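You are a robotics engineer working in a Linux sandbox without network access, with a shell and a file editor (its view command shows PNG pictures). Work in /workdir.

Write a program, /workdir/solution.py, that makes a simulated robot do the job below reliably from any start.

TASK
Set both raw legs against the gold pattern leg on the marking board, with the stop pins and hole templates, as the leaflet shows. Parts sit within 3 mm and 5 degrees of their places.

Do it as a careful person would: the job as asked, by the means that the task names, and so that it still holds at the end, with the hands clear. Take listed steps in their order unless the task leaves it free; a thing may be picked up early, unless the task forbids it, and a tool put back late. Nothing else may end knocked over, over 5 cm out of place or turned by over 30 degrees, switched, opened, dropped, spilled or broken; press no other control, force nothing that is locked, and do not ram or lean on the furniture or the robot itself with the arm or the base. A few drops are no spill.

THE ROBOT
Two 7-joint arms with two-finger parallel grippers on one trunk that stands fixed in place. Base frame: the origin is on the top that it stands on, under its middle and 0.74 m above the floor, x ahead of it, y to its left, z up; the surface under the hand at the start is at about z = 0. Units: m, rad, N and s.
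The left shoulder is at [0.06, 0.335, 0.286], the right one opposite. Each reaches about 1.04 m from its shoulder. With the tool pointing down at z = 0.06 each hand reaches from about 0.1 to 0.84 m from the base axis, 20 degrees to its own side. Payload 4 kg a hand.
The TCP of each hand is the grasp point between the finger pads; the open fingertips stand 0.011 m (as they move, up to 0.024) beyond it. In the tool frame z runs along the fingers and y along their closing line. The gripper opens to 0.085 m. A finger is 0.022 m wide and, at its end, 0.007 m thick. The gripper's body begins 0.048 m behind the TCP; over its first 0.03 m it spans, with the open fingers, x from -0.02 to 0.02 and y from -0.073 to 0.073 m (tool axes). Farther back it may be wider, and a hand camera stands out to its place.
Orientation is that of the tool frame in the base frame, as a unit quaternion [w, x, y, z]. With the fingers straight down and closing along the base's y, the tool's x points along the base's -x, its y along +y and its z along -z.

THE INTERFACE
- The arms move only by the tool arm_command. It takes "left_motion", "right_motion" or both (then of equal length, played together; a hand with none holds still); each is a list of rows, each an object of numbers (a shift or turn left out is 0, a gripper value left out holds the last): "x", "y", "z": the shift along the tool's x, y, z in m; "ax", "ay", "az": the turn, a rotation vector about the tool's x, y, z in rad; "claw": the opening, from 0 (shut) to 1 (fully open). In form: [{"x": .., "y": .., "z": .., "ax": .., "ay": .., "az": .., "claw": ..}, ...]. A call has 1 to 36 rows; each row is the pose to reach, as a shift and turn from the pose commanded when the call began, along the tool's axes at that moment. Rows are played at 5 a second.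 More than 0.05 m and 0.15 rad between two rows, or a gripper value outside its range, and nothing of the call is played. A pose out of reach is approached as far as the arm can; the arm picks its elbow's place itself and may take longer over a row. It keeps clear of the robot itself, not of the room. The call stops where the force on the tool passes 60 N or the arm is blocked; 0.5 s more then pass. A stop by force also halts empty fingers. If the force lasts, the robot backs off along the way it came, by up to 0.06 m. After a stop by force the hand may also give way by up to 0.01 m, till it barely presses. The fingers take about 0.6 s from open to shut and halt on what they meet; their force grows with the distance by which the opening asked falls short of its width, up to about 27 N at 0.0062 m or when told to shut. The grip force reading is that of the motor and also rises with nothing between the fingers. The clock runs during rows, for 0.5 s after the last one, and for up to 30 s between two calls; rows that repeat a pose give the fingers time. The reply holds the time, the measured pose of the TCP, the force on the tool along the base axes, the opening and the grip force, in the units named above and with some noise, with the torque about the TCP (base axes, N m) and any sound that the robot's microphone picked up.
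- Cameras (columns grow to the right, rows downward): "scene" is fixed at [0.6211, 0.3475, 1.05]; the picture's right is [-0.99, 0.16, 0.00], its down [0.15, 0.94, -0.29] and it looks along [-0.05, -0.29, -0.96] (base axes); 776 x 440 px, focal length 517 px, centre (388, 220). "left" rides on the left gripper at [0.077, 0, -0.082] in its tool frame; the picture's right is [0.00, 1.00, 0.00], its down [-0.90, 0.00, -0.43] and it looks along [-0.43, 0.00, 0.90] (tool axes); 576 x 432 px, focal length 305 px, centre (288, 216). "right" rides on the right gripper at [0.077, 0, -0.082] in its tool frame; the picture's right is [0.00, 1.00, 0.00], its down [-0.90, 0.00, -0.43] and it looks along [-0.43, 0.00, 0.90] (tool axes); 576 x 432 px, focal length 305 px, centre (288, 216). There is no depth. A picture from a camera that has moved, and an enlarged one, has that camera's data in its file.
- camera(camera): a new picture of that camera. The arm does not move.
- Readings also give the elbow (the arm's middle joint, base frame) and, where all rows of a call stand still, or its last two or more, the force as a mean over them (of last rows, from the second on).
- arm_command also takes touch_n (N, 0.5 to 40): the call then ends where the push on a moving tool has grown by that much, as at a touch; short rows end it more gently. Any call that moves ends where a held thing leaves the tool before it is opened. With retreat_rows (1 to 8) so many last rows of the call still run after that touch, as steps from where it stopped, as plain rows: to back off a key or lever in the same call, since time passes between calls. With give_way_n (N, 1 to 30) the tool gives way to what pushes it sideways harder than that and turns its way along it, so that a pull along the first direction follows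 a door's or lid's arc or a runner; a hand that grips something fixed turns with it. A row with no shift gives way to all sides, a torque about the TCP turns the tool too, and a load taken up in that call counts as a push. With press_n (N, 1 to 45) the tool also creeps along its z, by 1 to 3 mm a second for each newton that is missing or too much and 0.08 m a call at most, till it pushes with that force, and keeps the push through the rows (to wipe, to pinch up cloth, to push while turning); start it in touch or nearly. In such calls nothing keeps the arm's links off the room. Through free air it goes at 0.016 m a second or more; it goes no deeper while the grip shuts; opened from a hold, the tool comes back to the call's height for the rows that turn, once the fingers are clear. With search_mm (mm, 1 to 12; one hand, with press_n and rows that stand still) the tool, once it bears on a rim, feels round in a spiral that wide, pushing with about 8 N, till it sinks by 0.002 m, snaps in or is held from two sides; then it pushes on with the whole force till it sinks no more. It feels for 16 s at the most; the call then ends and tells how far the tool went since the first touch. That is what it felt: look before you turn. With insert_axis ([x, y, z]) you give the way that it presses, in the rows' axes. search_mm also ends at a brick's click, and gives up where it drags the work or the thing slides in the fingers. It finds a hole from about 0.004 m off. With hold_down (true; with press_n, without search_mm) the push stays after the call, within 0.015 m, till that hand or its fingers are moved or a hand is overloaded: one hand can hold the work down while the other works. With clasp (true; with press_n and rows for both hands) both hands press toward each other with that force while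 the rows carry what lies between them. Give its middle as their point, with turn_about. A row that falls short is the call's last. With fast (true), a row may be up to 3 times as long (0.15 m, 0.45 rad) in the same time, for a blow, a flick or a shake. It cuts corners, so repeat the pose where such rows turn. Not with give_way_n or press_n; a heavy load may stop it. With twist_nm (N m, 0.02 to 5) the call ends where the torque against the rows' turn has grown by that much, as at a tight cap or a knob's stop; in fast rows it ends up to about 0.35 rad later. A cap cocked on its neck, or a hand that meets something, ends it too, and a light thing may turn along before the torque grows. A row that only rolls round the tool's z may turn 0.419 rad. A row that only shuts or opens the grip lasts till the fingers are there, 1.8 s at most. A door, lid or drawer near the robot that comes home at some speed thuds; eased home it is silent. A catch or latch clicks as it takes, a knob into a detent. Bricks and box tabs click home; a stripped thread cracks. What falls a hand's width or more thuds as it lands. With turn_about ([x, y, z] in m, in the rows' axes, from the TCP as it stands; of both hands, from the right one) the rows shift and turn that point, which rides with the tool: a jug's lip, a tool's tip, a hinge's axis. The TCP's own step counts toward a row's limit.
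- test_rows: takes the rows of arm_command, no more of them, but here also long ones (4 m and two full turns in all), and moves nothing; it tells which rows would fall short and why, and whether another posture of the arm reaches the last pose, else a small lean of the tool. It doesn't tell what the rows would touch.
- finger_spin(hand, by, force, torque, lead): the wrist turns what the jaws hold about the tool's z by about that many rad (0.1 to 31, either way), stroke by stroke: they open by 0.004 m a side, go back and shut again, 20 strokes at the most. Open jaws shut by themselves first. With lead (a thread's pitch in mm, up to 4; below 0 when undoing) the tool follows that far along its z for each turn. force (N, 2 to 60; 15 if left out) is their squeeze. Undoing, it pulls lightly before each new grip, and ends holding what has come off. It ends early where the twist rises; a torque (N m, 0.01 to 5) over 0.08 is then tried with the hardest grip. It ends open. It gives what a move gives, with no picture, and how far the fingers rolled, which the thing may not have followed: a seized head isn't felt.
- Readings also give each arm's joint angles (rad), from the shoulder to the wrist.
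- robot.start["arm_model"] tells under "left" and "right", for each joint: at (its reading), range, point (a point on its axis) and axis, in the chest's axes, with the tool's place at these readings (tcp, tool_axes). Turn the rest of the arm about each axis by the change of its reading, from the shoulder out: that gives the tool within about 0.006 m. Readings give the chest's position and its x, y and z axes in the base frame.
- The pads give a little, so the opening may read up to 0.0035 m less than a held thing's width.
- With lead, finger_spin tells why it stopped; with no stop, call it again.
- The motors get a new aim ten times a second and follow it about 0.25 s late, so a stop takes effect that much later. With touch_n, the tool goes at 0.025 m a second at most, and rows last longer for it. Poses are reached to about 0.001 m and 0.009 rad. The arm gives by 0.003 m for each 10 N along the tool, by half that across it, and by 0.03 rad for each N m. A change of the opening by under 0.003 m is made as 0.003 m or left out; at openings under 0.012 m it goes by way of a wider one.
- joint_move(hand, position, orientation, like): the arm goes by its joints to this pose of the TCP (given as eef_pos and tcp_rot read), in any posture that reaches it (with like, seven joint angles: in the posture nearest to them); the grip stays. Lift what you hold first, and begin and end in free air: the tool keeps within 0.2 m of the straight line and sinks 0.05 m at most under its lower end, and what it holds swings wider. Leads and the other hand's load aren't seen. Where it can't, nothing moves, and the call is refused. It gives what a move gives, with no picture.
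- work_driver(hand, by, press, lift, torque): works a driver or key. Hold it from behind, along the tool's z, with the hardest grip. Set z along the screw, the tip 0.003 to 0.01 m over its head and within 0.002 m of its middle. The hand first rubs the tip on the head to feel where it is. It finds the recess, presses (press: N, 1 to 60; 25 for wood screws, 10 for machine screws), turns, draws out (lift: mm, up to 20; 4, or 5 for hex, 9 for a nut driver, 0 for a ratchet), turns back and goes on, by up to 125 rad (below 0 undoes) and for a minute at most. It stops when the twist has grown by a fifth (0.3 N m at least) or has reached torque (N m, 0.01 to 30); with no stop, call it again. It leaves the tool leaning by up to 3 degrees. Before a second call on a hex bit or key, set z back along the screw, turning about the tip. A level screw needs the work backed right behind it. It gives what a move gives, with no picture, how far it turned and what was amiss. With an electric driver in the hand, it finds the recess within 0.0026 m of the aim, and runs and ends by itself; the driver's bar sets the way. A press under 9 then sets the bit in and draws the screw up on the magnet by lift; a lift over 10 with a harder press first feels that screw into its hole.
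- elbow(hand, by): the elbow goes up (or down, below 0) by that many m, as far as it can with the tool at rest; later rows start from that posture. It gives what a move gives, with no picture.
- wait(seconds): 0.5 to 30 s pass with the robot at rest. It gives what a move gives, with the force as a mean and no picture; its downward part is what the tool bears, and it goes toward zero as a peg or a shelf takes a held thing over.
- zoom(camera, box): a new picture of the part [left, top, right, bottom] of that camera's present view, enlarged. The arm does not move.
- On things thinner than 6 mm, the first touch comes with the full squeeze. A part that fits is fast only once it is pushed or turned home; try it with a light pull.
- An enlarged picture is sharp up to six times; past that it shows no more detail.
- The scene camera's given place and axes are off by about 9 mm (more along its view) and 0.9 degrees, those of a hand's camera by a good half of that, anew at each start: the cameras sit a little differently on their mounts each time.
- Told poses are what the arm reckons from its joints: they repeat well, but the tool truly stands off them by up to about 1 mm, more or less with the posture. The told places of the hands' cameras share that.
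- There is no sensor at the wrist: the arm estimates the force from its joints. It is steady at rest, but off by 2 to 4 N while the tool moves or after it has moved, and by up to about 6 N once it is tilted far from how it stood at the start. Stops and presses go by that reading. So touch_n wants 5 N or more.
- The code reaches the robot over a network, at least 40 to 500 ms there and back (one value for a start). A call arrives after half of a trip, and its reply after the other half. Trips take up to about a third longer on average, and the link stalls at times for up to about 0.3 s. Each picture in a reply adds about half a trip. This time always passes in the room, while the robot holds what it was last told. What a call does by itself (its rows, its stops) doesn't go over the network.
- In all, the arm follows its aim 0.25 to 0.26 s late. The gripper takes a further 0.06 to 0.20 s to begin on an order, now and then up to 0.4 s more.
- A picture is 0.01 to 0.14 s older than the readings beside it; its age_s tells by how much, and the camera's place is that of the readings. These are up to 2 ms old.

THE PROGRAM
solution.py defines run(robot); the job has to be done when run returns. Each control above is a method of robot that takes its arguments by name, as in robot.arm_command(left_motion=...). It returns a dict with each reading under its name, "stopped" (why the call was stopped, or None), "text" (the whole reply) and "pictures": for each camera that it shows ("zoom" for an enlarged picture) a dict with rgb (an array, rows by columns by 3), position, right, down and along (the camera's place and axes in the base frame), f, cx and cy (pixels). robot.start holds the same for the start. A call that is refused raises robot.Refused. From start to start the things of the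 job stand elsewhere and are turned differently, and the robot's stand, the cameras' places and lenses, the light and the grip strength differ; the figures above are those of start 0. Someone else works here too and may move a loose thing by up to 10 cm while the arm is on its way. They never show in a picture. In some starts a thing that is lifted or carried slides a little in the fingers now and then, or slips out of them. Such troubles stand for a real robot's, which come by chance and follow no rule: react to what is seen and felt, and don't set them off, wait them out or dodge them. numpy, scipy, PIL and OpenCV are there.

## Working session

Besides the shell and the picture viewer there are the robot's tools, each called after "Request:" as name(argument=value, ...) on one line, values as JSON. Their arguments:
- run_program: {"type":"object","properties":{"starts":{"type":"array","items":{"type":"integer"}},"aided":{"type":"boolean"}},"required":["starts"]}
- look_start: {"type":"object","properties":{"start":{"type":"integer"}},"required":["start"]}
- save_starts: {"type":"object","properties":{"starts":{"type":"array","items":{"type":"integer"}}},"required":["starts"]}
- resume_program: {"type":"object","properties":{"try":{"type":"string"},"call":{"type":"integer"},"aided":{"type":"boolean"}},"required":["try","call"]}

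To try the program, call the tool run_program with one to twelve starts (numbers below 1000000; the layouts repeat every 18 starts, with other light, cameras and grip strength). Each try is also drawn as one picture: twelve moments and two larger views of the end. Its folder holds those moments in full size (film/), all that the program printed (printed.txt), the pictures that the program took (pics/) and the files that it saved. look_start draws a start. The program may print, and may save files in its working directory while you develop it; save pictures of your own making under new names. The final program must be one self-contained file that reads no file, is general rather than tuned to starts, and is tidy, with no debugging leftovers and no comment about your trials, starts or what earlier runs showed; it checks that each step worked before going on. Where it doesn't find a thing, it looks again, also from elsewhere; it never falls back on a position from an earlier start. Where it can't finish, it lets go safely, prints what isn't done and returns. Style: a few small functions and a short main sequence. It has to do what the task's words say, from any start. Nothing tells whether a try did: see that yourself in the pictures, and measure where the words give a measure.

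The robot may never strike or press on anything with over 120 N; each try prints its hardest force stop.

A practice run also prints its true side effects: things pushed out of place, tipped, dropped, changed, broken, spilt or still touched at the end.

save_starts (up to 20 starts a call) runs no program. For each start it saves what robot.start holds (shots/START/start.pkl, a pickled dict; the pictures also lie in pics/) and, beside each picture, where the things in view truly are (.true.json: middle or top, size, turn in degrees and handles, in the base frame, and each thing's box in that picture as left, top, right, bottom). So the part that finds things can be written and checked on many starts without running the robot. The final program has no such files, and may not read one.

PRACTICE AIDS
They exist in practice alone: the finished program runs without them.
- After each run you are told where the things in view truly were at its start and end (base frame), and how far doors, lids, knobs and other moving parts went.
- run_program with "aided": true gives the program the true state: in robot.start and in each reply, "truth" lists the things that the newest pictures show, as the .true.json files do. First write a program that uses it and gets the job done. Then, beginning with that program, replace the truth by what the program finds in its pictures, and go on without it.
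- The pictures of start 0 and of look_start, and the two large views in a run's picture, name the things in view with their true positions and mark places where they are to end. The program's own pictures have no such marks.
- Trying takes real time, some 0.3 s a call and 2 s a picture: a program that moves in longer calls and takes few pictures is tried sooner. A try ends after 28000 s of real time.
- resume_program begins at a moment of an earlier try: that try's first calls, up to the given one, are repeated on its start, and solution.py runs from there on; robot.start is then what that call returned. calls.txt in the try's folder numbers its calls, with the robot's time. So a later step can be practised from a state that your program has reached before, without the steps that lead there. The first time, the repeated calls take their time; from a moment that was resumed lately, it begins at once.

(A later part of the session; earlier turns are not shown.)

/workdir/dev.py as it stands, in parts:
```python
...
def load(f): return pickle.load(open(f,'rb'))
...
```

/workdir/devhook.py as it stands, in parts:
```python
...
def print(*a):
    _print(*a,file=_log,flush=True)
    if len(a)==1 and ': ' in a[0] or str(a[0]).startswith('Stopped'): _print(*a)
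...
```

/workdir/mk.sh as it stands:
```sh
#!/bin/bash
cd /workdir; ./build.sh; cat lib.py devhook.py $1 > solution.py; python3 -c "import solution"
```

View /workdir/runs/030_start78/film.png

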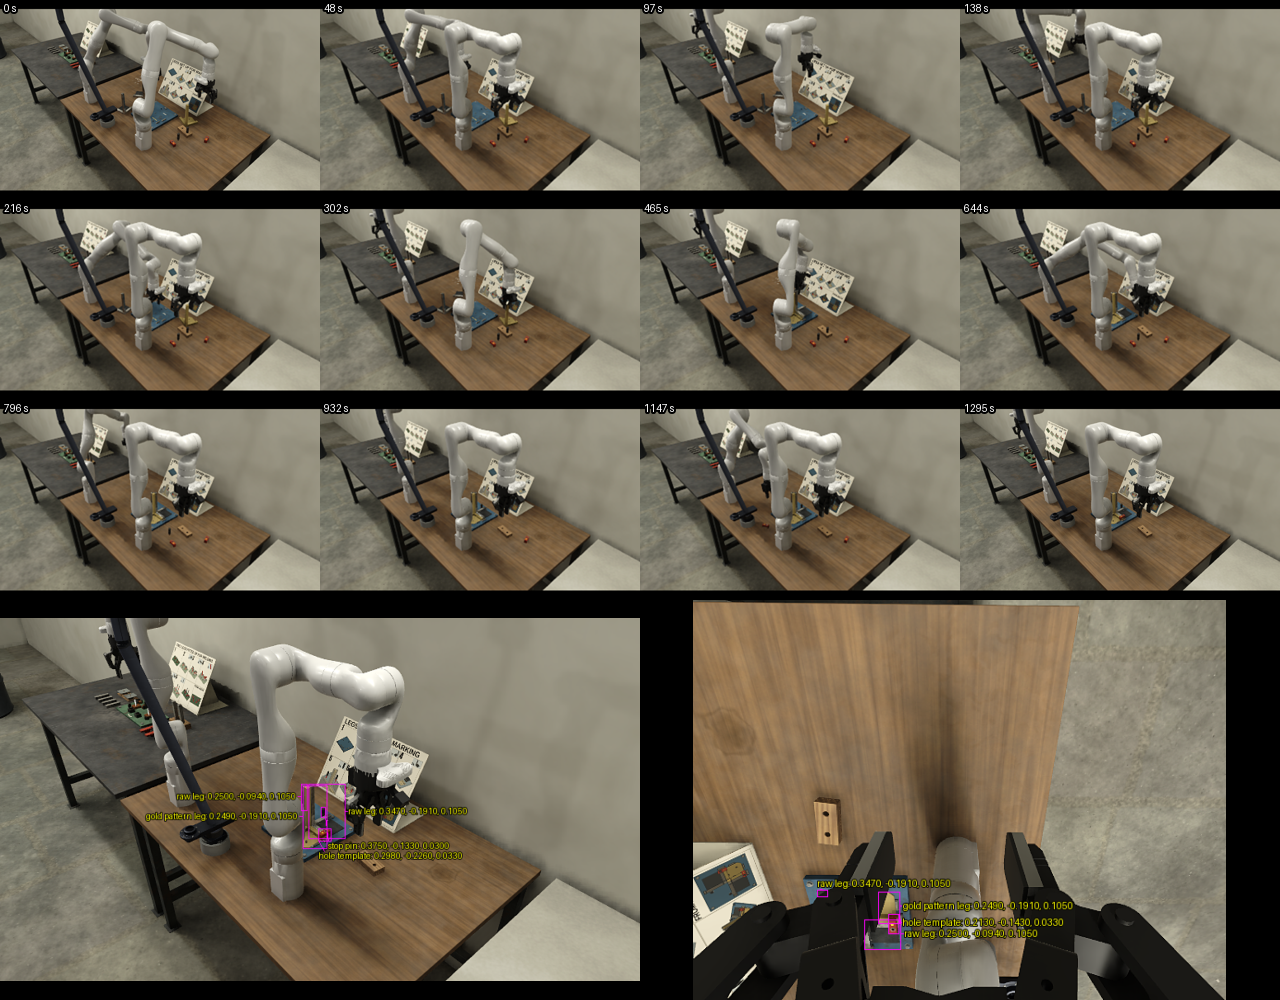

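```bash
cd /workdir; ls runs/030_start78 runs/030_start78/film; ls runs/030_start78/pics | tail -30; tail -20 runs/030_start78/calls.txt | cut -c1-200
```

```text
runs/030_start78:
calls.txt
film
film.png
pics
printed.txt
solution.py

runs/030_start78/film:
00_0s.png
01_48s.png
02_97s.png
03_138s.png
04_216s.png
05_302s.png
06_465s.png
07_644s.png
08_796s.png
09_932s.png
10_1147s.png
11_1295s.png
779_zoom.json
779_zoom.png
781_right.json
781_right.png
782_zoom.json
782_zoom.png
786_right.json
786_right.png
787_zoom.json
787_zoom.png
791_right.json
791_right.png
792_zoom.json
792_zoom.png
797_right.json
797_right.png
798_zoom.json
798_zoom.png
799_zoom.json
799_zoom.png
800_zoom.json
800_zoom.png
801_zoom.json
801_zoom.png
802_zoom.json
802_zoom.png
803_zoom.json
803_zoom.png
804_zoom.json
804_zoom.png
729 1266.8 s arm_command
730 1268.5 s arm_command
731 1268.7 s camera
732 1268.8 s zoom
733 1272.2 s arm_command
734 1274.6 s arm_command
735 1277.0 s arm_command
736 1277.2 s camera
737 1277.3 s zoom
738 1278.2 s zoom
739 1279.0 s zoom
740 1279.8 s zoom
741 1280.5 s zoom
742 1281.2 s zoom
743 1282.1 s zoom
744 1284.7 s joint_move
745 1287.4 s joint_move
746 1289.7 s joint_move
747 1291.8 s joint_move
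748 1295.1 s joint_move
```

```bash
cd /workdir && python3 -c "
import cv2,numpy as np
d='runs/030_start78/pics/'
im=[cv2.imread(d+n) for n in ['797_right.png','801_zoom.png','802_zoom.png','803_zoom.png']]
im=[cv2.resize(i,(576,432)) for i in im]
cv2.imwrite('v/a.png',np.vstack([np.hstack(im[:2]),np.hstack(im[2:])]))"
```

```text
(no output)
```

View /workdir/v/a.png

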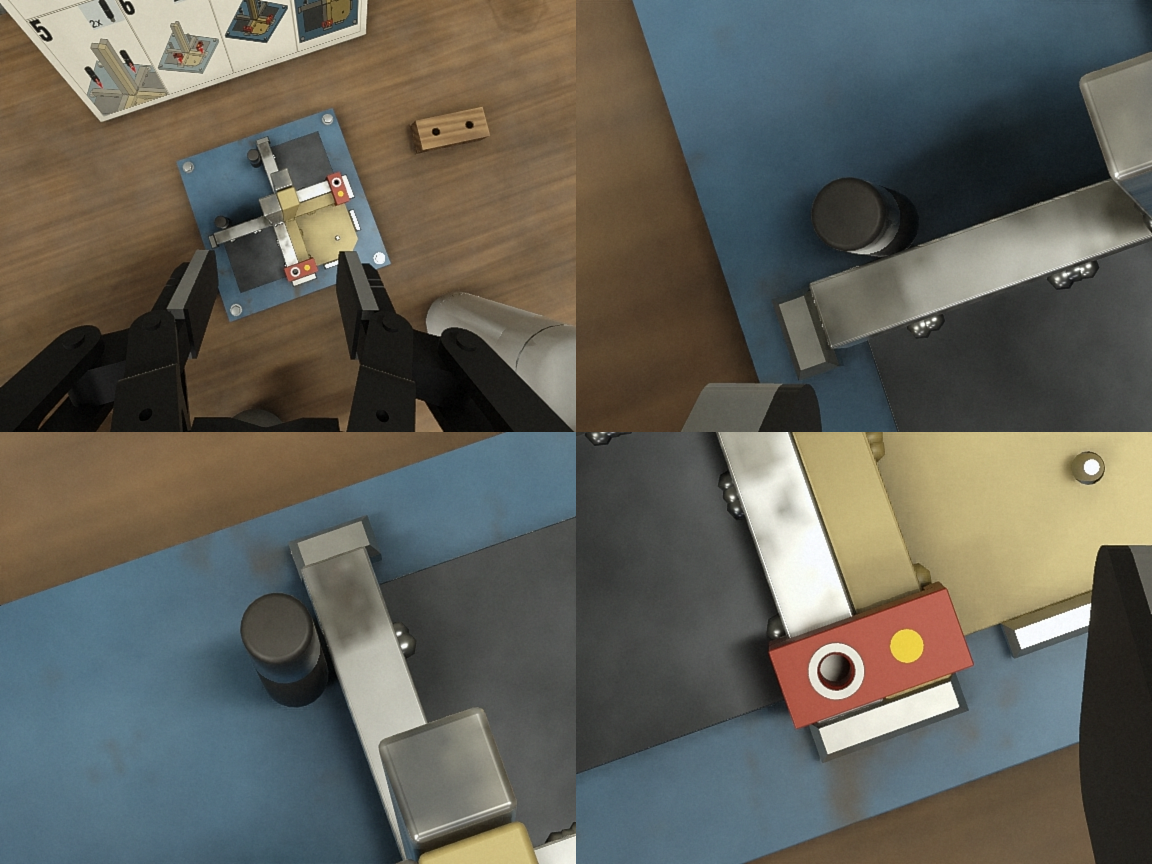

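```bash
cd /workdir && cat runs/030_start80/printed.txt | head; grep -n -v -E "arm_command$|camera$|zoom$|joint_move$" runs/030_start80/calls.txt | head -40; ls runs/030_start80/pics | wc -l; cat runs/030_start80/pics/$(ls runs/030_start80/pics | sed -n 101p)
```

```text
Trying again: the fingers did not get to the stop pin
Trying again: the fingers did not get to the stop pin
Trying again: the hole template is not where it was
Trying again: the hole template is not where it was
93:93 179.1 s elbow
96:96 185.1 s elbow
98:98 189.1 s elbow
100:100 192.8 s elbow
118:118 236.2 s elbow
121:121 242.5 s elbow
129:129 256.4 s elbow
133:133 261.6 s elbow
330:330 589.8 s elbow
377:377 672.0 s elbow
379:379 677.0 s elbow
381:381 681.1 s elbow
383:383 684.8 s elbow
385:385 688.3 s elbow
394:394 700.2 s elbow
396:396 706.3 s elbow
398:398 711.4 s elbow
400:400 715.8 s elbow
413:413 732.6 s elbow
415:415 735.7 s elbow
419:419 741.5 s elbow
421:421 745.5 s elbow
487:487 892.4 s elbow
489:489 896.3 s elbow
492:492 902.6 s elbow
495:495 909.7 s elbow
563:563 1039.7 s elbow
565:565 1045.2 s elbow
601:601 1119.9 s elbow
603:603 1124.0 s elbow
414
{"position": [0.4138, -0.0528, 0.2995], "right": [-0.0033, -1.0, 0.0026], "down": [-0.9013, 0.0041, 0.4332], "along": [-0.4332, -0.0009, -0.9013], "f": 304.7, "cx": 288.0, "cy": 216.0, "age_s": 0.047}
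```

View /workdir/runs/030_start80/film.png

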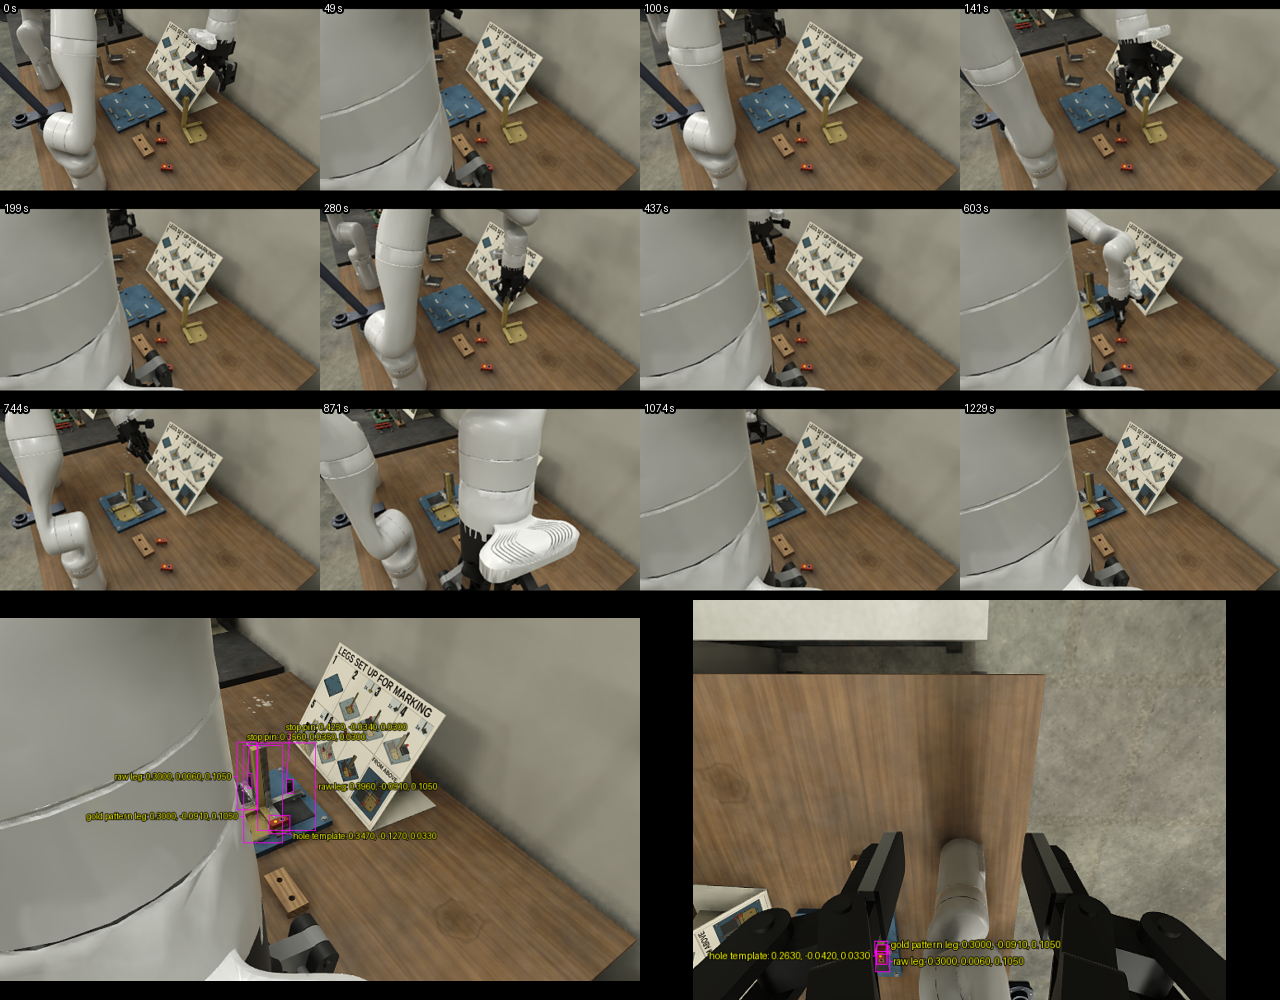

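```bash
cd /workdir && python3 - <<'EOF'
import glob,json,os
for f in sorted(glob.glob('runs/030_start80/pics/*.json')):
    n=int(os.path.basename(f)[:3])
    if 330<n<520 and 'zoom' not in f:
        d=json.load(open(f))
        if d['position'][2]<0.3: print(os.path.basename(f),d['position'],d['along'])
EOF
sed -n 335,380p runs/030_start80/calls.txt | tr '\n' ';'
```

```text
379_left.json [0.4474, -0.2752, 0.2023] [-0.404, 0.1416, -0.9037]
382_left.json [0.4423, -0.2777, 0.1777] [-0.4039, 0.1472, -0.9028]
434_right.json [0.3641, -0.4313, 0.0724] [0.2275, 0.9135, -0.3372]
437_right.json [0.3697, -0.4223, 0.0541] [0.189, 0.9224, -0.3367]
450_right.json [0.4263, -0.0067, 0.1891] [0.0059, -0.3387, -0.9409]
453_right.json [0.4304, -0.008, 0.1823] [-0.0212, -0.3359, -0.9416]
458_right.json [0.429, -0.0104, 0.1612] [-0.0113, -0.3389, -0.9407]
465_right.json [0.4276, 0.0316, 0.2034] [-0.0117, -0.3392, -0.9406]
492_left.json [0.4043, -0.2414, 0.1722] [-0.2657, -0.3403, -0.9021]
335 597.9 s zoom;336 600.3 s arm_command;337 600.5 s camera;338 600.9 s zoom;339 602.9 s arm_command;340 604.3 s arm_command;341 605.6 s arm_command;342 607.5 s arm_command;343 609.4 s arm_command;344 612.0 s arm_command;345 614.3 s arm_command;346 615.9 s joint_move;347 617.6 s joint_move;348 617.8 s camera;349 618.2 s zoom;350 619.3 s zoom;351 620.2 s zoom;352 621.1 s zoom;353 623.6 s joint_move;354 625.7 s joint_move;355 627.5 s joint_move;356 629.8 s joint_move;357 632.5 s joint_move;358 635.6 s joint_move;359 639.1 s joint_move;360 641.4 s joint_move;361 643.8 s joint_move;362 646.2 s joint_move;363 648.8 s joint_move;364 651.0 s joint_move;365 653.2 s joint_move;366 655.1 s joint_move;367 655.3 s camera;368 655.8 s zoom;369 656.5 s zoom;370 657.3 s zoom;371 660.3 s joint_move;372 662.7 s joint_move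;373 662.9 s camera;374 664.9 s arm_command;375 667.5 s arm_command;376 670.1 s arm_command;377 672.0 s elbow;378 674.5 s arm_command;379 677.0 s elbow;380 679.5 s arm_command;
```

```bash
cd /workdir && ls runs/030_start80/pics | grep png | awk -F_ '$1>=355 && $1<=470' | tr '\n' ' '; python3 -c "
import cv2,numpy as np,glob
d='runs/030_start80/pics/'
im=[cv2.imread(glob.glob(d+'%03d_*.png'%n)[0]) for n in [379,380,382,383,434,437]]
im=[cv2.resize(i,(576,432)) for i in im]
cv2.imwrite('v/a.png',np.vstack([np.hstack(im[:2]),np.hstack(im[2:4]),np.hstack(im[4:])]))"
```

```text
355_zoom.png 356_zoom.png 360_right.png 379_left.png 380_zoom.png 382_left.png 383_zoom.png 394_left.png 395_zoom.png 396_zoom.png 397_zoom.png 398_zoom.png 414_right.png 415_zoom.png 416_zoom.png 417_zoom.png 420_right.png 434_right.png 435_zoom.png 437_right.png 438_zoom.png 450_right.png 451_zoom.png 453_right.png 454_zoom.png 458_right.png 459_zoom.png 465_right.png 466_zoom.png 
```

View /workdir/v/a.png

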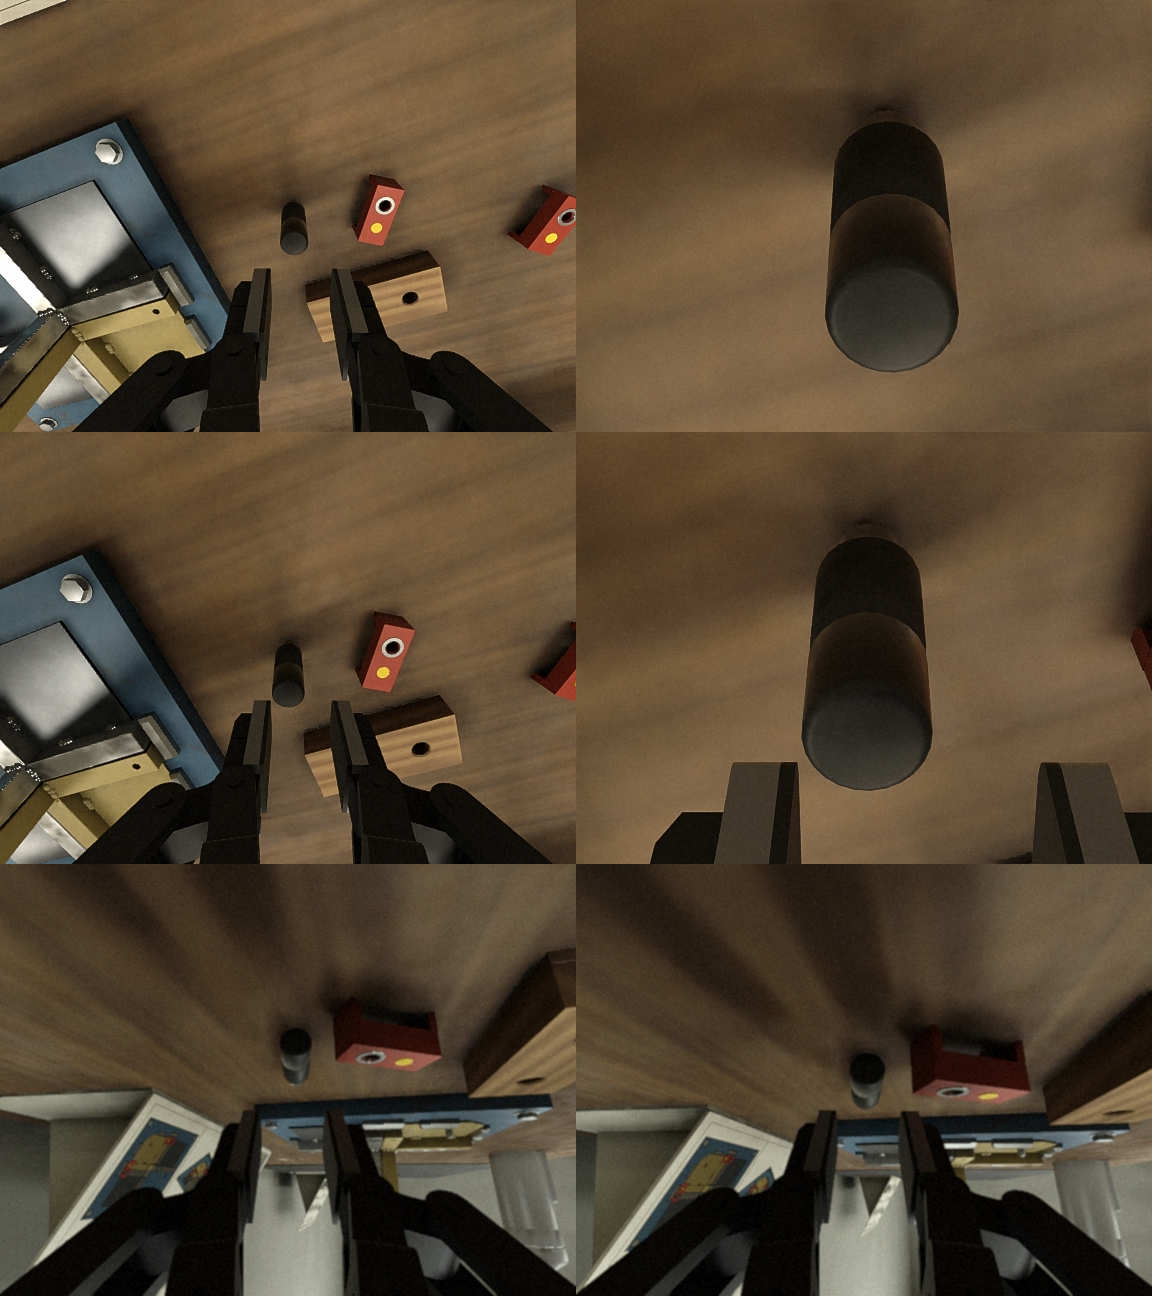

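```bash
cd /workdir && cp solution.py final_030.py && cp -r src src_ok030 && sed -n 80,140p devhook.py && cat lg.sh && ./mk.sh none.py
```

```text
        if 'sound' in l.lower() or 'heard' in l.lower(): print('      SOUND',l)
    return not reply['stopped']
Arm.call=_call
def _ch(r,s,t,bench,step):
    m,direct=r,r.step; tl=lambda T:round(np.degrees(np.arccos(min(1,-T[2,2]))))
    print('CHOOSE',step.name,'direct' if direct else 'detour to %s'%_desc(Thing(step.kind,m.goal)),m.arm.side,_desc(m.thing),'cost %.1f tilt %d/%d w%d'%(m.cost,tl(m.thing.pose@m.grip.pose),tl(m.goal@m.grip.pose),m.grip.width*1000),'cpu %.1f'%t)
_wrap(None,'choose',_ch)
_wrap(None,'take',lambda *a:None); _wrap(None,'lift',lambda r,s,t,b,m: print('    lifted',(m.arm.tool[:3,3]*1000).round(1),'drag %.0f'%(1000*norm((m.thing.middle-s))),'F',m.arm.last[m.arm.side+'_force']),lambda b,m:m.thing.middle); _wrap(None,'insert',lambda *a:None)
def _si(r,s,t,bench,arm,goal):
    now=arm.tool@arm.load.pose
    print('    sight load' if r else '    sight FAILED',_d(arm.tool@s,now,np.zeros(3)),'to go',_d(now,goal,np.zeros(3)),_qs(),_tru(Thing(arm.load.kind,now)))
_wrap(None,'sight_load',_si,lambda bench,arm,g:arm.load.pose.copy())
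_rf=refine; _R=[0]
def refine(views,thing,*a):
    r=_rf(views,thing,*a); _R[0]=_d(thing.pose,r.pose,thing.kind.shape.middle); return r
_wrap(Bench,'sight_seat',lambda r,s,t,bench,arm,view,step:print('SEAT',step.name,'YES' if r[1] else 'NO',r[0] and _d(bench.place_of(step).pose,r[0].pose,step.kind.shape.middle),'p%d:0'%view.n,_qs()))
_run=run
def run(robot):
    try: _run(robot)
    except Exception as e: print(_tb.format_exc()); _print('EXC',repr(e))
    print('END cpu',_time.process_time(),'board',_B[0].board and _desc(_B[0].board))
    _pk.dump(_FITS,open('fits.pk','wb'))
#!/bin/bash
# compact log: lg.sh run [from-pattern]
grep -v "identify.* no \|  travel \|locate ok\|^calib" $(ls -d runs/$1* | head -1)/log.txt | sed 's/stopped in row/row/; s/; the commanded pose is now the measured one//' | cut -c1-${W:-190}
```

Request:
run_program(starts=[80], aided=true)

```text
start 80: the program ran to its end; ended at 1230 s after 672 calls; force stops 0; side effects: none; picture: runs/031_start80/film.png
truly, at the start (base frame, m): gold pattern leg middle [0.5, -0.335, 0.089], turned -104.0 degrees; raw leg middle [0.35, 0.182, 0.089], turned -41.0 degrees; stop pin middle [0.345, -0.201, 0.028], turned 133.0 degrees; hole template middle [0.307, -0.408, 0.011], turned 52.0 degrees; raw leg middle [0.458, 0.403, 0.089], turned -23.0 degrees; stop pin middle [0.373, -0.245, 0.028], turned 178.0 degrees; hole template middle [0.354, -0.299, 0.011], turned 58.0 degrees; pin block middle [0.28, -0.28, 0.011], turned -90.0 degrees; leaflet middle [0.635, -0.028, 0.133], turned -94.0 degrees
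truly, at the end (base frame, m): gold pattern leg middle [0.3, -0.091, 0.105], turned 180.0 degrees; raw leg middle [0.299, 0.006, 0.105], turned 90.0 degrees; stop pin middle [0.357, 0.035, 0.03], turned 135.0 degrees; hole template middle [0.348, -0.127, 0.033], turned 90.0 degrees; raw leg middle [0.397, -0.091, 0.105], turned -90.0 degrees; stop pin middle [0.425, -0.034, 0.03], turned -176.0 degrees; hole template middle [0.263, -0.043, 0.033], turned 180.0 degrees
Trying again: the hole template is not where it was
Trying again: the hole template is not where it was
Trying again: the hole template is not where it was
Trying again: the hole template is not where it was
Trying again: the hole template is not where it was
```

```bash
cd /workdir && W=200 ./lg.sh 031_start80 | sed -n '/CHOOSE left stop pin/,$p' | head -120
```

```text
CHOOSE left stop pin direct left stop pin [ 342.3 -206.3   28. ] yaw 177.8 tilt 0.0 cost 3.4 tilt 0/0 w16 cpu 0.8
      #246 [ 292.6 -131.9  320.1] F [-0.2, -0.6, -2.3] gap 25.6 
      #252 [ 348.8 -206.8   95.8] F [-0.9, 0.7, -2.3] gap 25.6 
      #255 [ 348.1 -206.2   61. ] F [-0.5, 0.4, -1.6] gap 25.6 
      #256 [ 348.2 -206.3   61. ] F [-0.5, 0.3, -1.5] gap 15.7 
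    lifted [ 348.2 -206.6   93.2] drag 0 F [-0.6, 0.7, -3.1]
    sight load [ 4.6 -1.5  2.3] mm [-2.2 -0.5  1.2] deg to go [-11.2   1.1 -38.1] mm [ 1.7  0.3 -1.5] deg p88:0.67 [TRUE err [ 3. -3.  2.] y136 t0]
      #262 [358.8  30.1  83.3] F [1.1, 2.2, -2.3] gap 15.7 
    sight load [-0.2  0.5 -0.2] mm [ 0.1 -0.1 -0. ] deg to go [ -5.2   1.  -22.4] mm [ 0.5  0.4 -0.2] deg p90:0.67 [TRUE err [ 3. -3.  1.] y135 t2]
      #265 [359.7  29.8  78.3] F [0.7, 4.9, -0.3] gap 15.7 
      #266 [357.5  30.8  78.1] F [2.3, 4.8, -0.8] gap 15.7 
      #267 [355.6  30.2  62.7] F [0.3, 2.9, -1.2] gap 15.7 STOP row 13 (left hand): the force on the tool changed by as much as was asked; the commanded pose now lies on the row's line, as far along a
    sight load [ 0.1  0.  -0.2] mm [ 0.2 -0.3 -0. ] deg to go [-0.4 -0.1 -1.8] mm [0.3 0.5 0.1] deg p92:0.66 [TRUE err [ 3. -3.  2.] y135 t2]
      #270 [355.5  30.4  62.7] F [0.6, 2.0, -1.9] gap 25.6 
SEAT left stop pin YES [-0.1 -0.7 -0.5] mm [ 0.1  0.4 -0.2] deg p93:0 p94:0.61
CHOOSE far stop pin direct left stop pin [ 371.3 -250.6   28. ] yaw 9.8 tilt 0.0 cost 3.3 tilt 0/0 w16 cpu 0.3
      #279 [ 302.  -182.   320.7] F [-0.2, 0.8, -2.0] gap 25.6 
      #284 [ 374.6 -250.7   96.7] F [0.1, -0.6, -0.7] gap 25.6 
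      #287 [ 374.7 -250.1   78.2] F [0.8, 0.5, -1.2] gap 25.6 
      #288 [ 374.4 -250.7   61.8] F [-0.1, 1.5, -2.1] gap 25.6 
      #289 [ 374.4 -250.7   61.5] F [-0.3, 1.5, -2.2] gap 16.0 
    lifted [ 374.6 -250.4   93.8] drag 0 F [1.0, 0.8, -3.0]
    sight load [ 4.5 -3.1  2.3] mm [-2.3 -0.4  1.2] deg to go [ -3.1  -3.9 -38.5] mm [ 2.2  0.3 -1.3] deg p101:0.67 [TRUE err [ 2. -4.  1.] y-174 t0]
      #294 [422.4 -34.2  83.8] F [0.3, 0.6, -3.0] gap 16.0 
    sight load [ 0.  -0.5 -0.3] mm [-0.3 -0.   0. ] deg to go [ -0.5  -1.7 -22.2] mm [ 0.3 -0.2 -0.1] deg p103:0.69 [TRUE err [ 3. -4.  1.] y-176 t2]
      #297 [423.  -34.8  78.2] F [0.3, -0.5, -3.2] gap 16.0 
      #298 [422.7 -38.2  79.3] F [0.1, 0.0, -3.7] gap 16.0 
      #299 [423.1 -38.3  63.2] F [-1.8, 2.0, 8.1] gap 16.0 
    sight load [ 0.1  0.2 -0.1] mm [-0.3 -0.1  0.1] deg to go [-0.5 -0.3 -1.7] mm [ 0.4  0.2 -0.1] deg p105:0.67 [TRUE err [ 2. -5.  1.] y-176 t2]
      #302 [423.  -38.2  63.2] F [0.2, -0.2, -1.5] gap 25.6 
SEAT far stop pin YES [0.2 0.1 0.4] mm [-0.5  0.3  1.6] deg p106:0 p107:0.66
CHOOSE near hole template direct left hole template [ 355.5 -301.6   11. ] yaw 44.4 tilt 0.0 cost 4.6 tilt 0/0 w42 cpu 0.3
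      #311 [ 292.3 -216.4  320.3] F [0.6, 0.5, -1.5] gap 52.4 
    locate LOST hole template [ 355.5 -301.6   11. ] yaw 44.4 tilt 0.0 [0. 0. 0.] mm [ 0. -0. -0.] deg p109:0.00 p110:0.00 [FALSE err [-32. -66.  -0.] y55 t0]
  !! take the hole template is not where it was p109:0.00 p110:0.00
Trying again: the hole template is not where it was
      #317 [ 354.9 -300.9   90.3] F [0.1, 0.7, -1.4] gap 52.4 
SEAT gold pattern leg YES [ 0.5  0.1 -1.7] mm [-0.8  0.7 -0.1] deg p111:0 p112:0.79
SEAT left raw leg YES [-0.4  0.8 -1.3] mm [-0.2  0.1 -0.1] deg p111:0 p113:0.86
SEAT far raw leg YES [ 0.6 -0.6 -0.4] mm [-0.2 -0.1  0.3] deg p111:0 p114:0.80
SEAT left stop pin YES [ 1.2  1.6 -0.5] mm [ 5.2 -2.7  1.1] deg p111:0 p115:0.69
SEAT far stop pin YES [-0.8 -0.2  0.1] mm [0.1 0.1 1. ] deg p111:0 p116:0.65
      SWING off #336 [0.001 0.002] [-1.57 -0.01 -0.    1.45 -0.    1.69  0.  ] [-1.269, -0.01, 0.304, 1.457, 0.002, 1.696, 0.002]
    identify hole template [ 385. -232.   11.] p118/119 OK hole template [ 391.4 -235.2   11. ] yaw 54.5 tilt 0.0[TRUE err [ 4.  1. -0.] y55 t0] [0.91 0.91 0.91 0.91]
CHOOSE near hole template direct left hole template [ 391.4 -235.2   11. ] yaw 54.5 tilt 0.0 cost 4.7 tilt 0/0 w42 cpu 0.5
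      #354 [ 60.5 640.3 436. ] F [0.2, -0.3, -2.1] gap 52.4 
    locate LOST hole template [ 391.4 -235.2   11. ] yaw 54.5 tilt 0.0 [0. 0. 0.] mm [-0. -0.  0.] deg p121:0.42 p122:0.40 [TRUE err [ 4.  1. -0.] y55 t0]
  !! take the hole template is not where it was p121:0.42 p122:0.40
Trying again: the hole template is not where it was
      #367 [ 391.4 -235.1   90.8] F [0.9, 1.0, -1.7] gap 52.4 
SEAT gold pattern leg YES [-3.  -0.6  0.2] mm [-0.1 -1.8  0.1] deg p123:0 p124:0.84
SEAT left raw leg YES [-0.5  0.8 -1.3] mm [ 0.   0.1 -0.2] deg p123:0 p125:0.82
SEAT far raw leg YES [ 1.  -0.   0.7] mm [-0.3  0.2  0.3] deg p123:0 p126:0.78
SEAT left stop pin YES [ 1.4  2.  -0.6] mm [ 5.9 -3.1  1.1] deg p123:0 p127:0.69
SEAT far stop pin YES [-0.6 -0.3 -0.2] mm [-0.2  0.   0. ] deg p123:0 p128:0.66
      SWING off #387 [0.001 0.005] [-1.57 -0.01 -0.    1.45 -0.    1.69 -0.  ] [-1.168, -0.019, 0.405, 1.463, 0.003, 1.693, 0.005]
    identify hole template [ 397. -244.   11.] p129/130 OK hole template [ 389.3 -239.6   11. ] yaw 54.7 tilt 0.0[TRUE err [ 2. -4. -0.] y55 t0] [0.92 0.92 0.92 0.91]
CHOOSE near hole template direct right hole template [ 389.2 -239.8   11. ] yaw 54.5 tilt 0.0 cost 4.8 tilt 15/15 w42 cpu 2.2
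      #398 [ 329.3 -138.3  320.5] F [2.2, -1.4, 0.3] gap 52.4 
    locate LOST hole template [ 389.2 -239.8   11. ] yaw 54.5 tilt 0.0 [0. 0. 0.] mm [ 0.  0. -0.] deg p132:0.38 p133:0.33 [TRUE err [ 2. -4.  0.] y55 t0]
  !! take the hole template is not where it was p132:0.38 p133:0.33
Trying again: the hole template is not where it was
      #404 [ 400.7 -223.2   88.8] F [0.8, 1.4, 3.6] gap 52.4 
SEAT gold pattern leg YES [-0.4  0.1 -0.9] mm [-0.6 -0.   0. ] deg p134:0 p135:0.86
SEAT left raw leg YES [-0.5  1.4 -2.6] mm [-0.1  0.3 -0.2] deg p134:0 p136:0.80
SEAT far raw leg YES [ 1.4  0.4 -2.3] mm [-0.5  0.1  0.3] deg p134:0 p137:0.78
SEAT left stop pin YES [0.4 1.4 0.3] mm [ 5.4 -1.4  1. ] deg p134:0 p138:0.60
SEAT far stop pin YES [-0.8 -0.1 -0.3] mm [ 0.  -0.3  1. ] deg p134:0 p139:0.61
    identify hole template [ 395. -244.   11.] p140/141 OK hole template [ 388.4 -239.7   11. ] yaw 54.5 tilt 0.0[TRUE err [ 1. -4. -0.] y55 t0] [0.91 0.91 0.91 0.91]
CHOOSE near hole template direct left hole template [ 389.8 -239.8   11. ] yaw 53.9 tilt 0.0 cost 7.2 tilt 15/15 w42 cpu 5.6
      #433 [ 60.2 640.2 436.2] F [1.4, 0.5, -2.1] gap 52.4 
      #447 [ 397.9 -229.8   65.1] F [0.3, 2.0, -1.2] gap 52.4 
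      #450 [ 395.  -234.5   47.5] F [-0.9, 0.8, -1.5] gap 52.4 
      #451 [ 391.9 -237.9   30.7] F [-0.3, 0.6, -1.8] gap 52.4 
      #452 [ 391.9 -238.    30.9] F [-0.1, 0.5, -1.9] gap 41.6 
    lifted [ 392.2 -238.1   62.6] drag 0 F [0.2, 0.6, -3.4]
    sight load [-1.   2.8 -0.8] mm [0.1 0.7 0.1] deg to go [  1.   -2.6 -32.1] mm [-0.2 -0.7 -0.5] deg p148:0.86 [TRUE err [ 1.  3. -1.] y-179 t1]
      #461 [261.3 -44.   70.6] F [0.7, 0.4, -1.7] gap 41.6 
    sight load [-0.2  0.3  0.2] mm [0.3 0.1 0.6] deg to go [  0.8  -4.3 -17.1] mm [-0.4  0.4 -0.6] deg p150:0.86 [TRUE err [ 2.  2. -1.] y-180 t1]
      #464 [261.6 -43.3  66.5] F [1.2, 0.8, -0.9] gap 41.6 
      #465 [261.6 -43.4  66.6] F [1.2, 0.7, -0.9] gap 41.6 
      #466 [261.5 -43.5  52.3] F [0.6, 1.2, 5.3] gap 41.6 
    sight load [-0.  -0.   0.3] mm [ 0.4 -0.   0.6] deg to go [ 0.1 -0.2  0.3] mm [-0.5  0.1 -0.6] deg p152:0.87 [TRUE err [ 2.  3. -1.] y180 t1]
      #469 [261.3 -43.4  52.3] F [0.9, -0.1, -1.9] gap 52.0 
SEAT near hole template YES [ 0.4 -0.1 -1.5] mm [0.2 1.1 0.5] deg p153:0 p154:0.91
      SWING off #482 [0.    0.005] [-1.57 -0.01 -0.    1.45 -0.    1.69  0.  ] [-1.101, -0.017, 0.469, 1.464, 0.003, 1.696, 0.003]
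      SWING off #486 [0.    0.005] [ 0.51 -0.    0.    1.96  0.48  1.43 -2.11] [-0.021, 0.021, -0.527, 1.941, 0.49, 1.433, -2.114]
CHOOSE right hole template detour to hole template [ 392.4 -370.6   11. ] yaw -69.9 tilt 0.0 right hole template [ 310.4 -409.5   11. ] yaw 39.0 tilt 0.0 cost 20.1 tilt 15/15 w42 cpu 0.8
      #489 [ 292.6 -238.4  320.4] F [2.4, -0.4, 2.1] gap 52.4 
      #495 [ 320.2 -398.4   64.5] F [2.6, -0.3, 4.0] gap 52.4 
      #498 [ 316.9 -401.2   47.5] F [1.9, 1.0, 3.3] gap 52.4 
      #499 [ 314.6 -405.1   30. ] F [2.2, 2.2, 2.9] gap 52.4 
      #500 [ 314.5 -404.9   30. ] F [3.0, 0.9, 2.4] gap 41.6 
    lifted [ 314.9 -405.    62.5] drag 0 F [2.1, 1.2, 0.0]
    sight load [-2.   1.7 -1.9] mm [-0.3 -0.5 -2. ] deg to go [  2.1  -1.1 -29.4] mm [0.3 0.4 2. ] deg p161:0.82 [TRUE err [ 0. -2. -2.] y-70 t0]
      #507 [ 395.1 -374.9   39.9] F [0.8, -1.0, 3.3] gap 41.6 
      #508 [ 395.9 -375.7   30.4] F [0.4, 0.1, 5.0] gap 41.6 STOP row 8 (right hand): the force on the tool changed by as much as was asked; the commanded pose now lies on the row's line, as far along
      #509 [ 396.  -375.6   30.3] F [0.6, -0.2, 4.9] gap 52.0 
SEAT gold pattern leg YES [ 0.1  0.5 -1.4] mm [-0.9  0.3 -0.2] deg p162:0 p163:0.76
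SEAT left raw leg YES [-0.4  0.7 -1. ] mm [-0.2  0.2  0.1] deg p162:0 p164:0.83
SEAT far raw leg YES [ 1.1 -0.3 -0.7] mm [-0.3  0.1  0.2] deg p162:0 p165:0.81
SEAT left stop pin YES [ 1.3  1.8 -0. ] mm [ 5.8 -3.1  1. ] deg p162:0 p166:0.61
SEAT far stop pin YES [-0.7 -0.2  0.1] mm [0.2 0.  0.9] deg p162:0 p167:0.58
SEAT near hole template YES [-0.9 -0.4 -0.8] mm [ 1.5 -0.1 -0.2] deg p162:0 p168:0.88
    identify hole template [ 384. -373.   11.] p169/170 OK hole template [ 391.1 -370.2   11. ] yaw -68.5 tilt 0.0[TRUE err [-2. -2. -0.] y-68 t0] [0.88 0.88 0.88 0.88]
CHOOSE right hole template direct right hole template [ 393.6 -371.8   11. ] yaw -68.8 tilt 0.0 cost 5.1 tilt 0/0 w42 cpu 0.7
      #535 [ 345.9 -212.   320.7] F [0.4, -1.2, 1.0] gap 52.0 
    locate LOST hole template [ 393.6 -371.8   11. ] yaw -68.8 tilt 0.0 [0. 0. 0.] mm [-0. -0. -0.] deg p172:0.31 p173:0.27 [TRUE err [ 1. -4. -0.] y-68 t0]
  !! take the hole template is not where it was p172:0.31 p173:0.27
Trying again: the hole template is not where it was
      #542 [ 393.2 -371.6   91.7] F [-0.1, 0.6, 2.3] gap 52.0 
SEAT gold pattern leg YES [-0.   0.7 -0.4] mm [-0.9  0.2 -0. ] deg p174:0 p175:0.84
SEAT left raw leg YES [-0.7  1.2 -3.1] mm [ 0.   0.4 -0. ] deg p174:0 p176:0.75
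SEAT far raw leg YES [ 1.3  0.3 -1.2] mm [-0.5  0.   0.4] deg p174:0 p177:0.75
SEAT left stop pin YES [-0.3 -0.7  0.3] mm [0.3 0.6 5.9] deg p174:0 p178:0.63
SEAT far stop pin YES [-0.7 -0.1 -0.4] mm [-0.  -0.2  0.9] deg p174:0 p179:0.60
SEAT near hole template YES [-1.  -0.6 -0.1] mm [ 0.3  0.2 -0. ] deg p174:0 p180:0.86
    identify hole template [ 396. -372.   11.] p181/182 OK hole template [ 394.6 -371.6   11. ] yaw -68.6 tilt 0.0[TRUE err [ 2. -4. -0.] y-68 t0] [0.9 0.9 0.9 0.9]
CHOOSE right hole template direct left hole template [ 393.8 -371.9   11. ] yaw -67.7 tilt 0.0 cost 6.6 tilt 30/30 w42 cpu 0.2
      #572 [ 59.8 639.9 435.9] F [1.2, 1.2, -2.2] gap 52.0 
```

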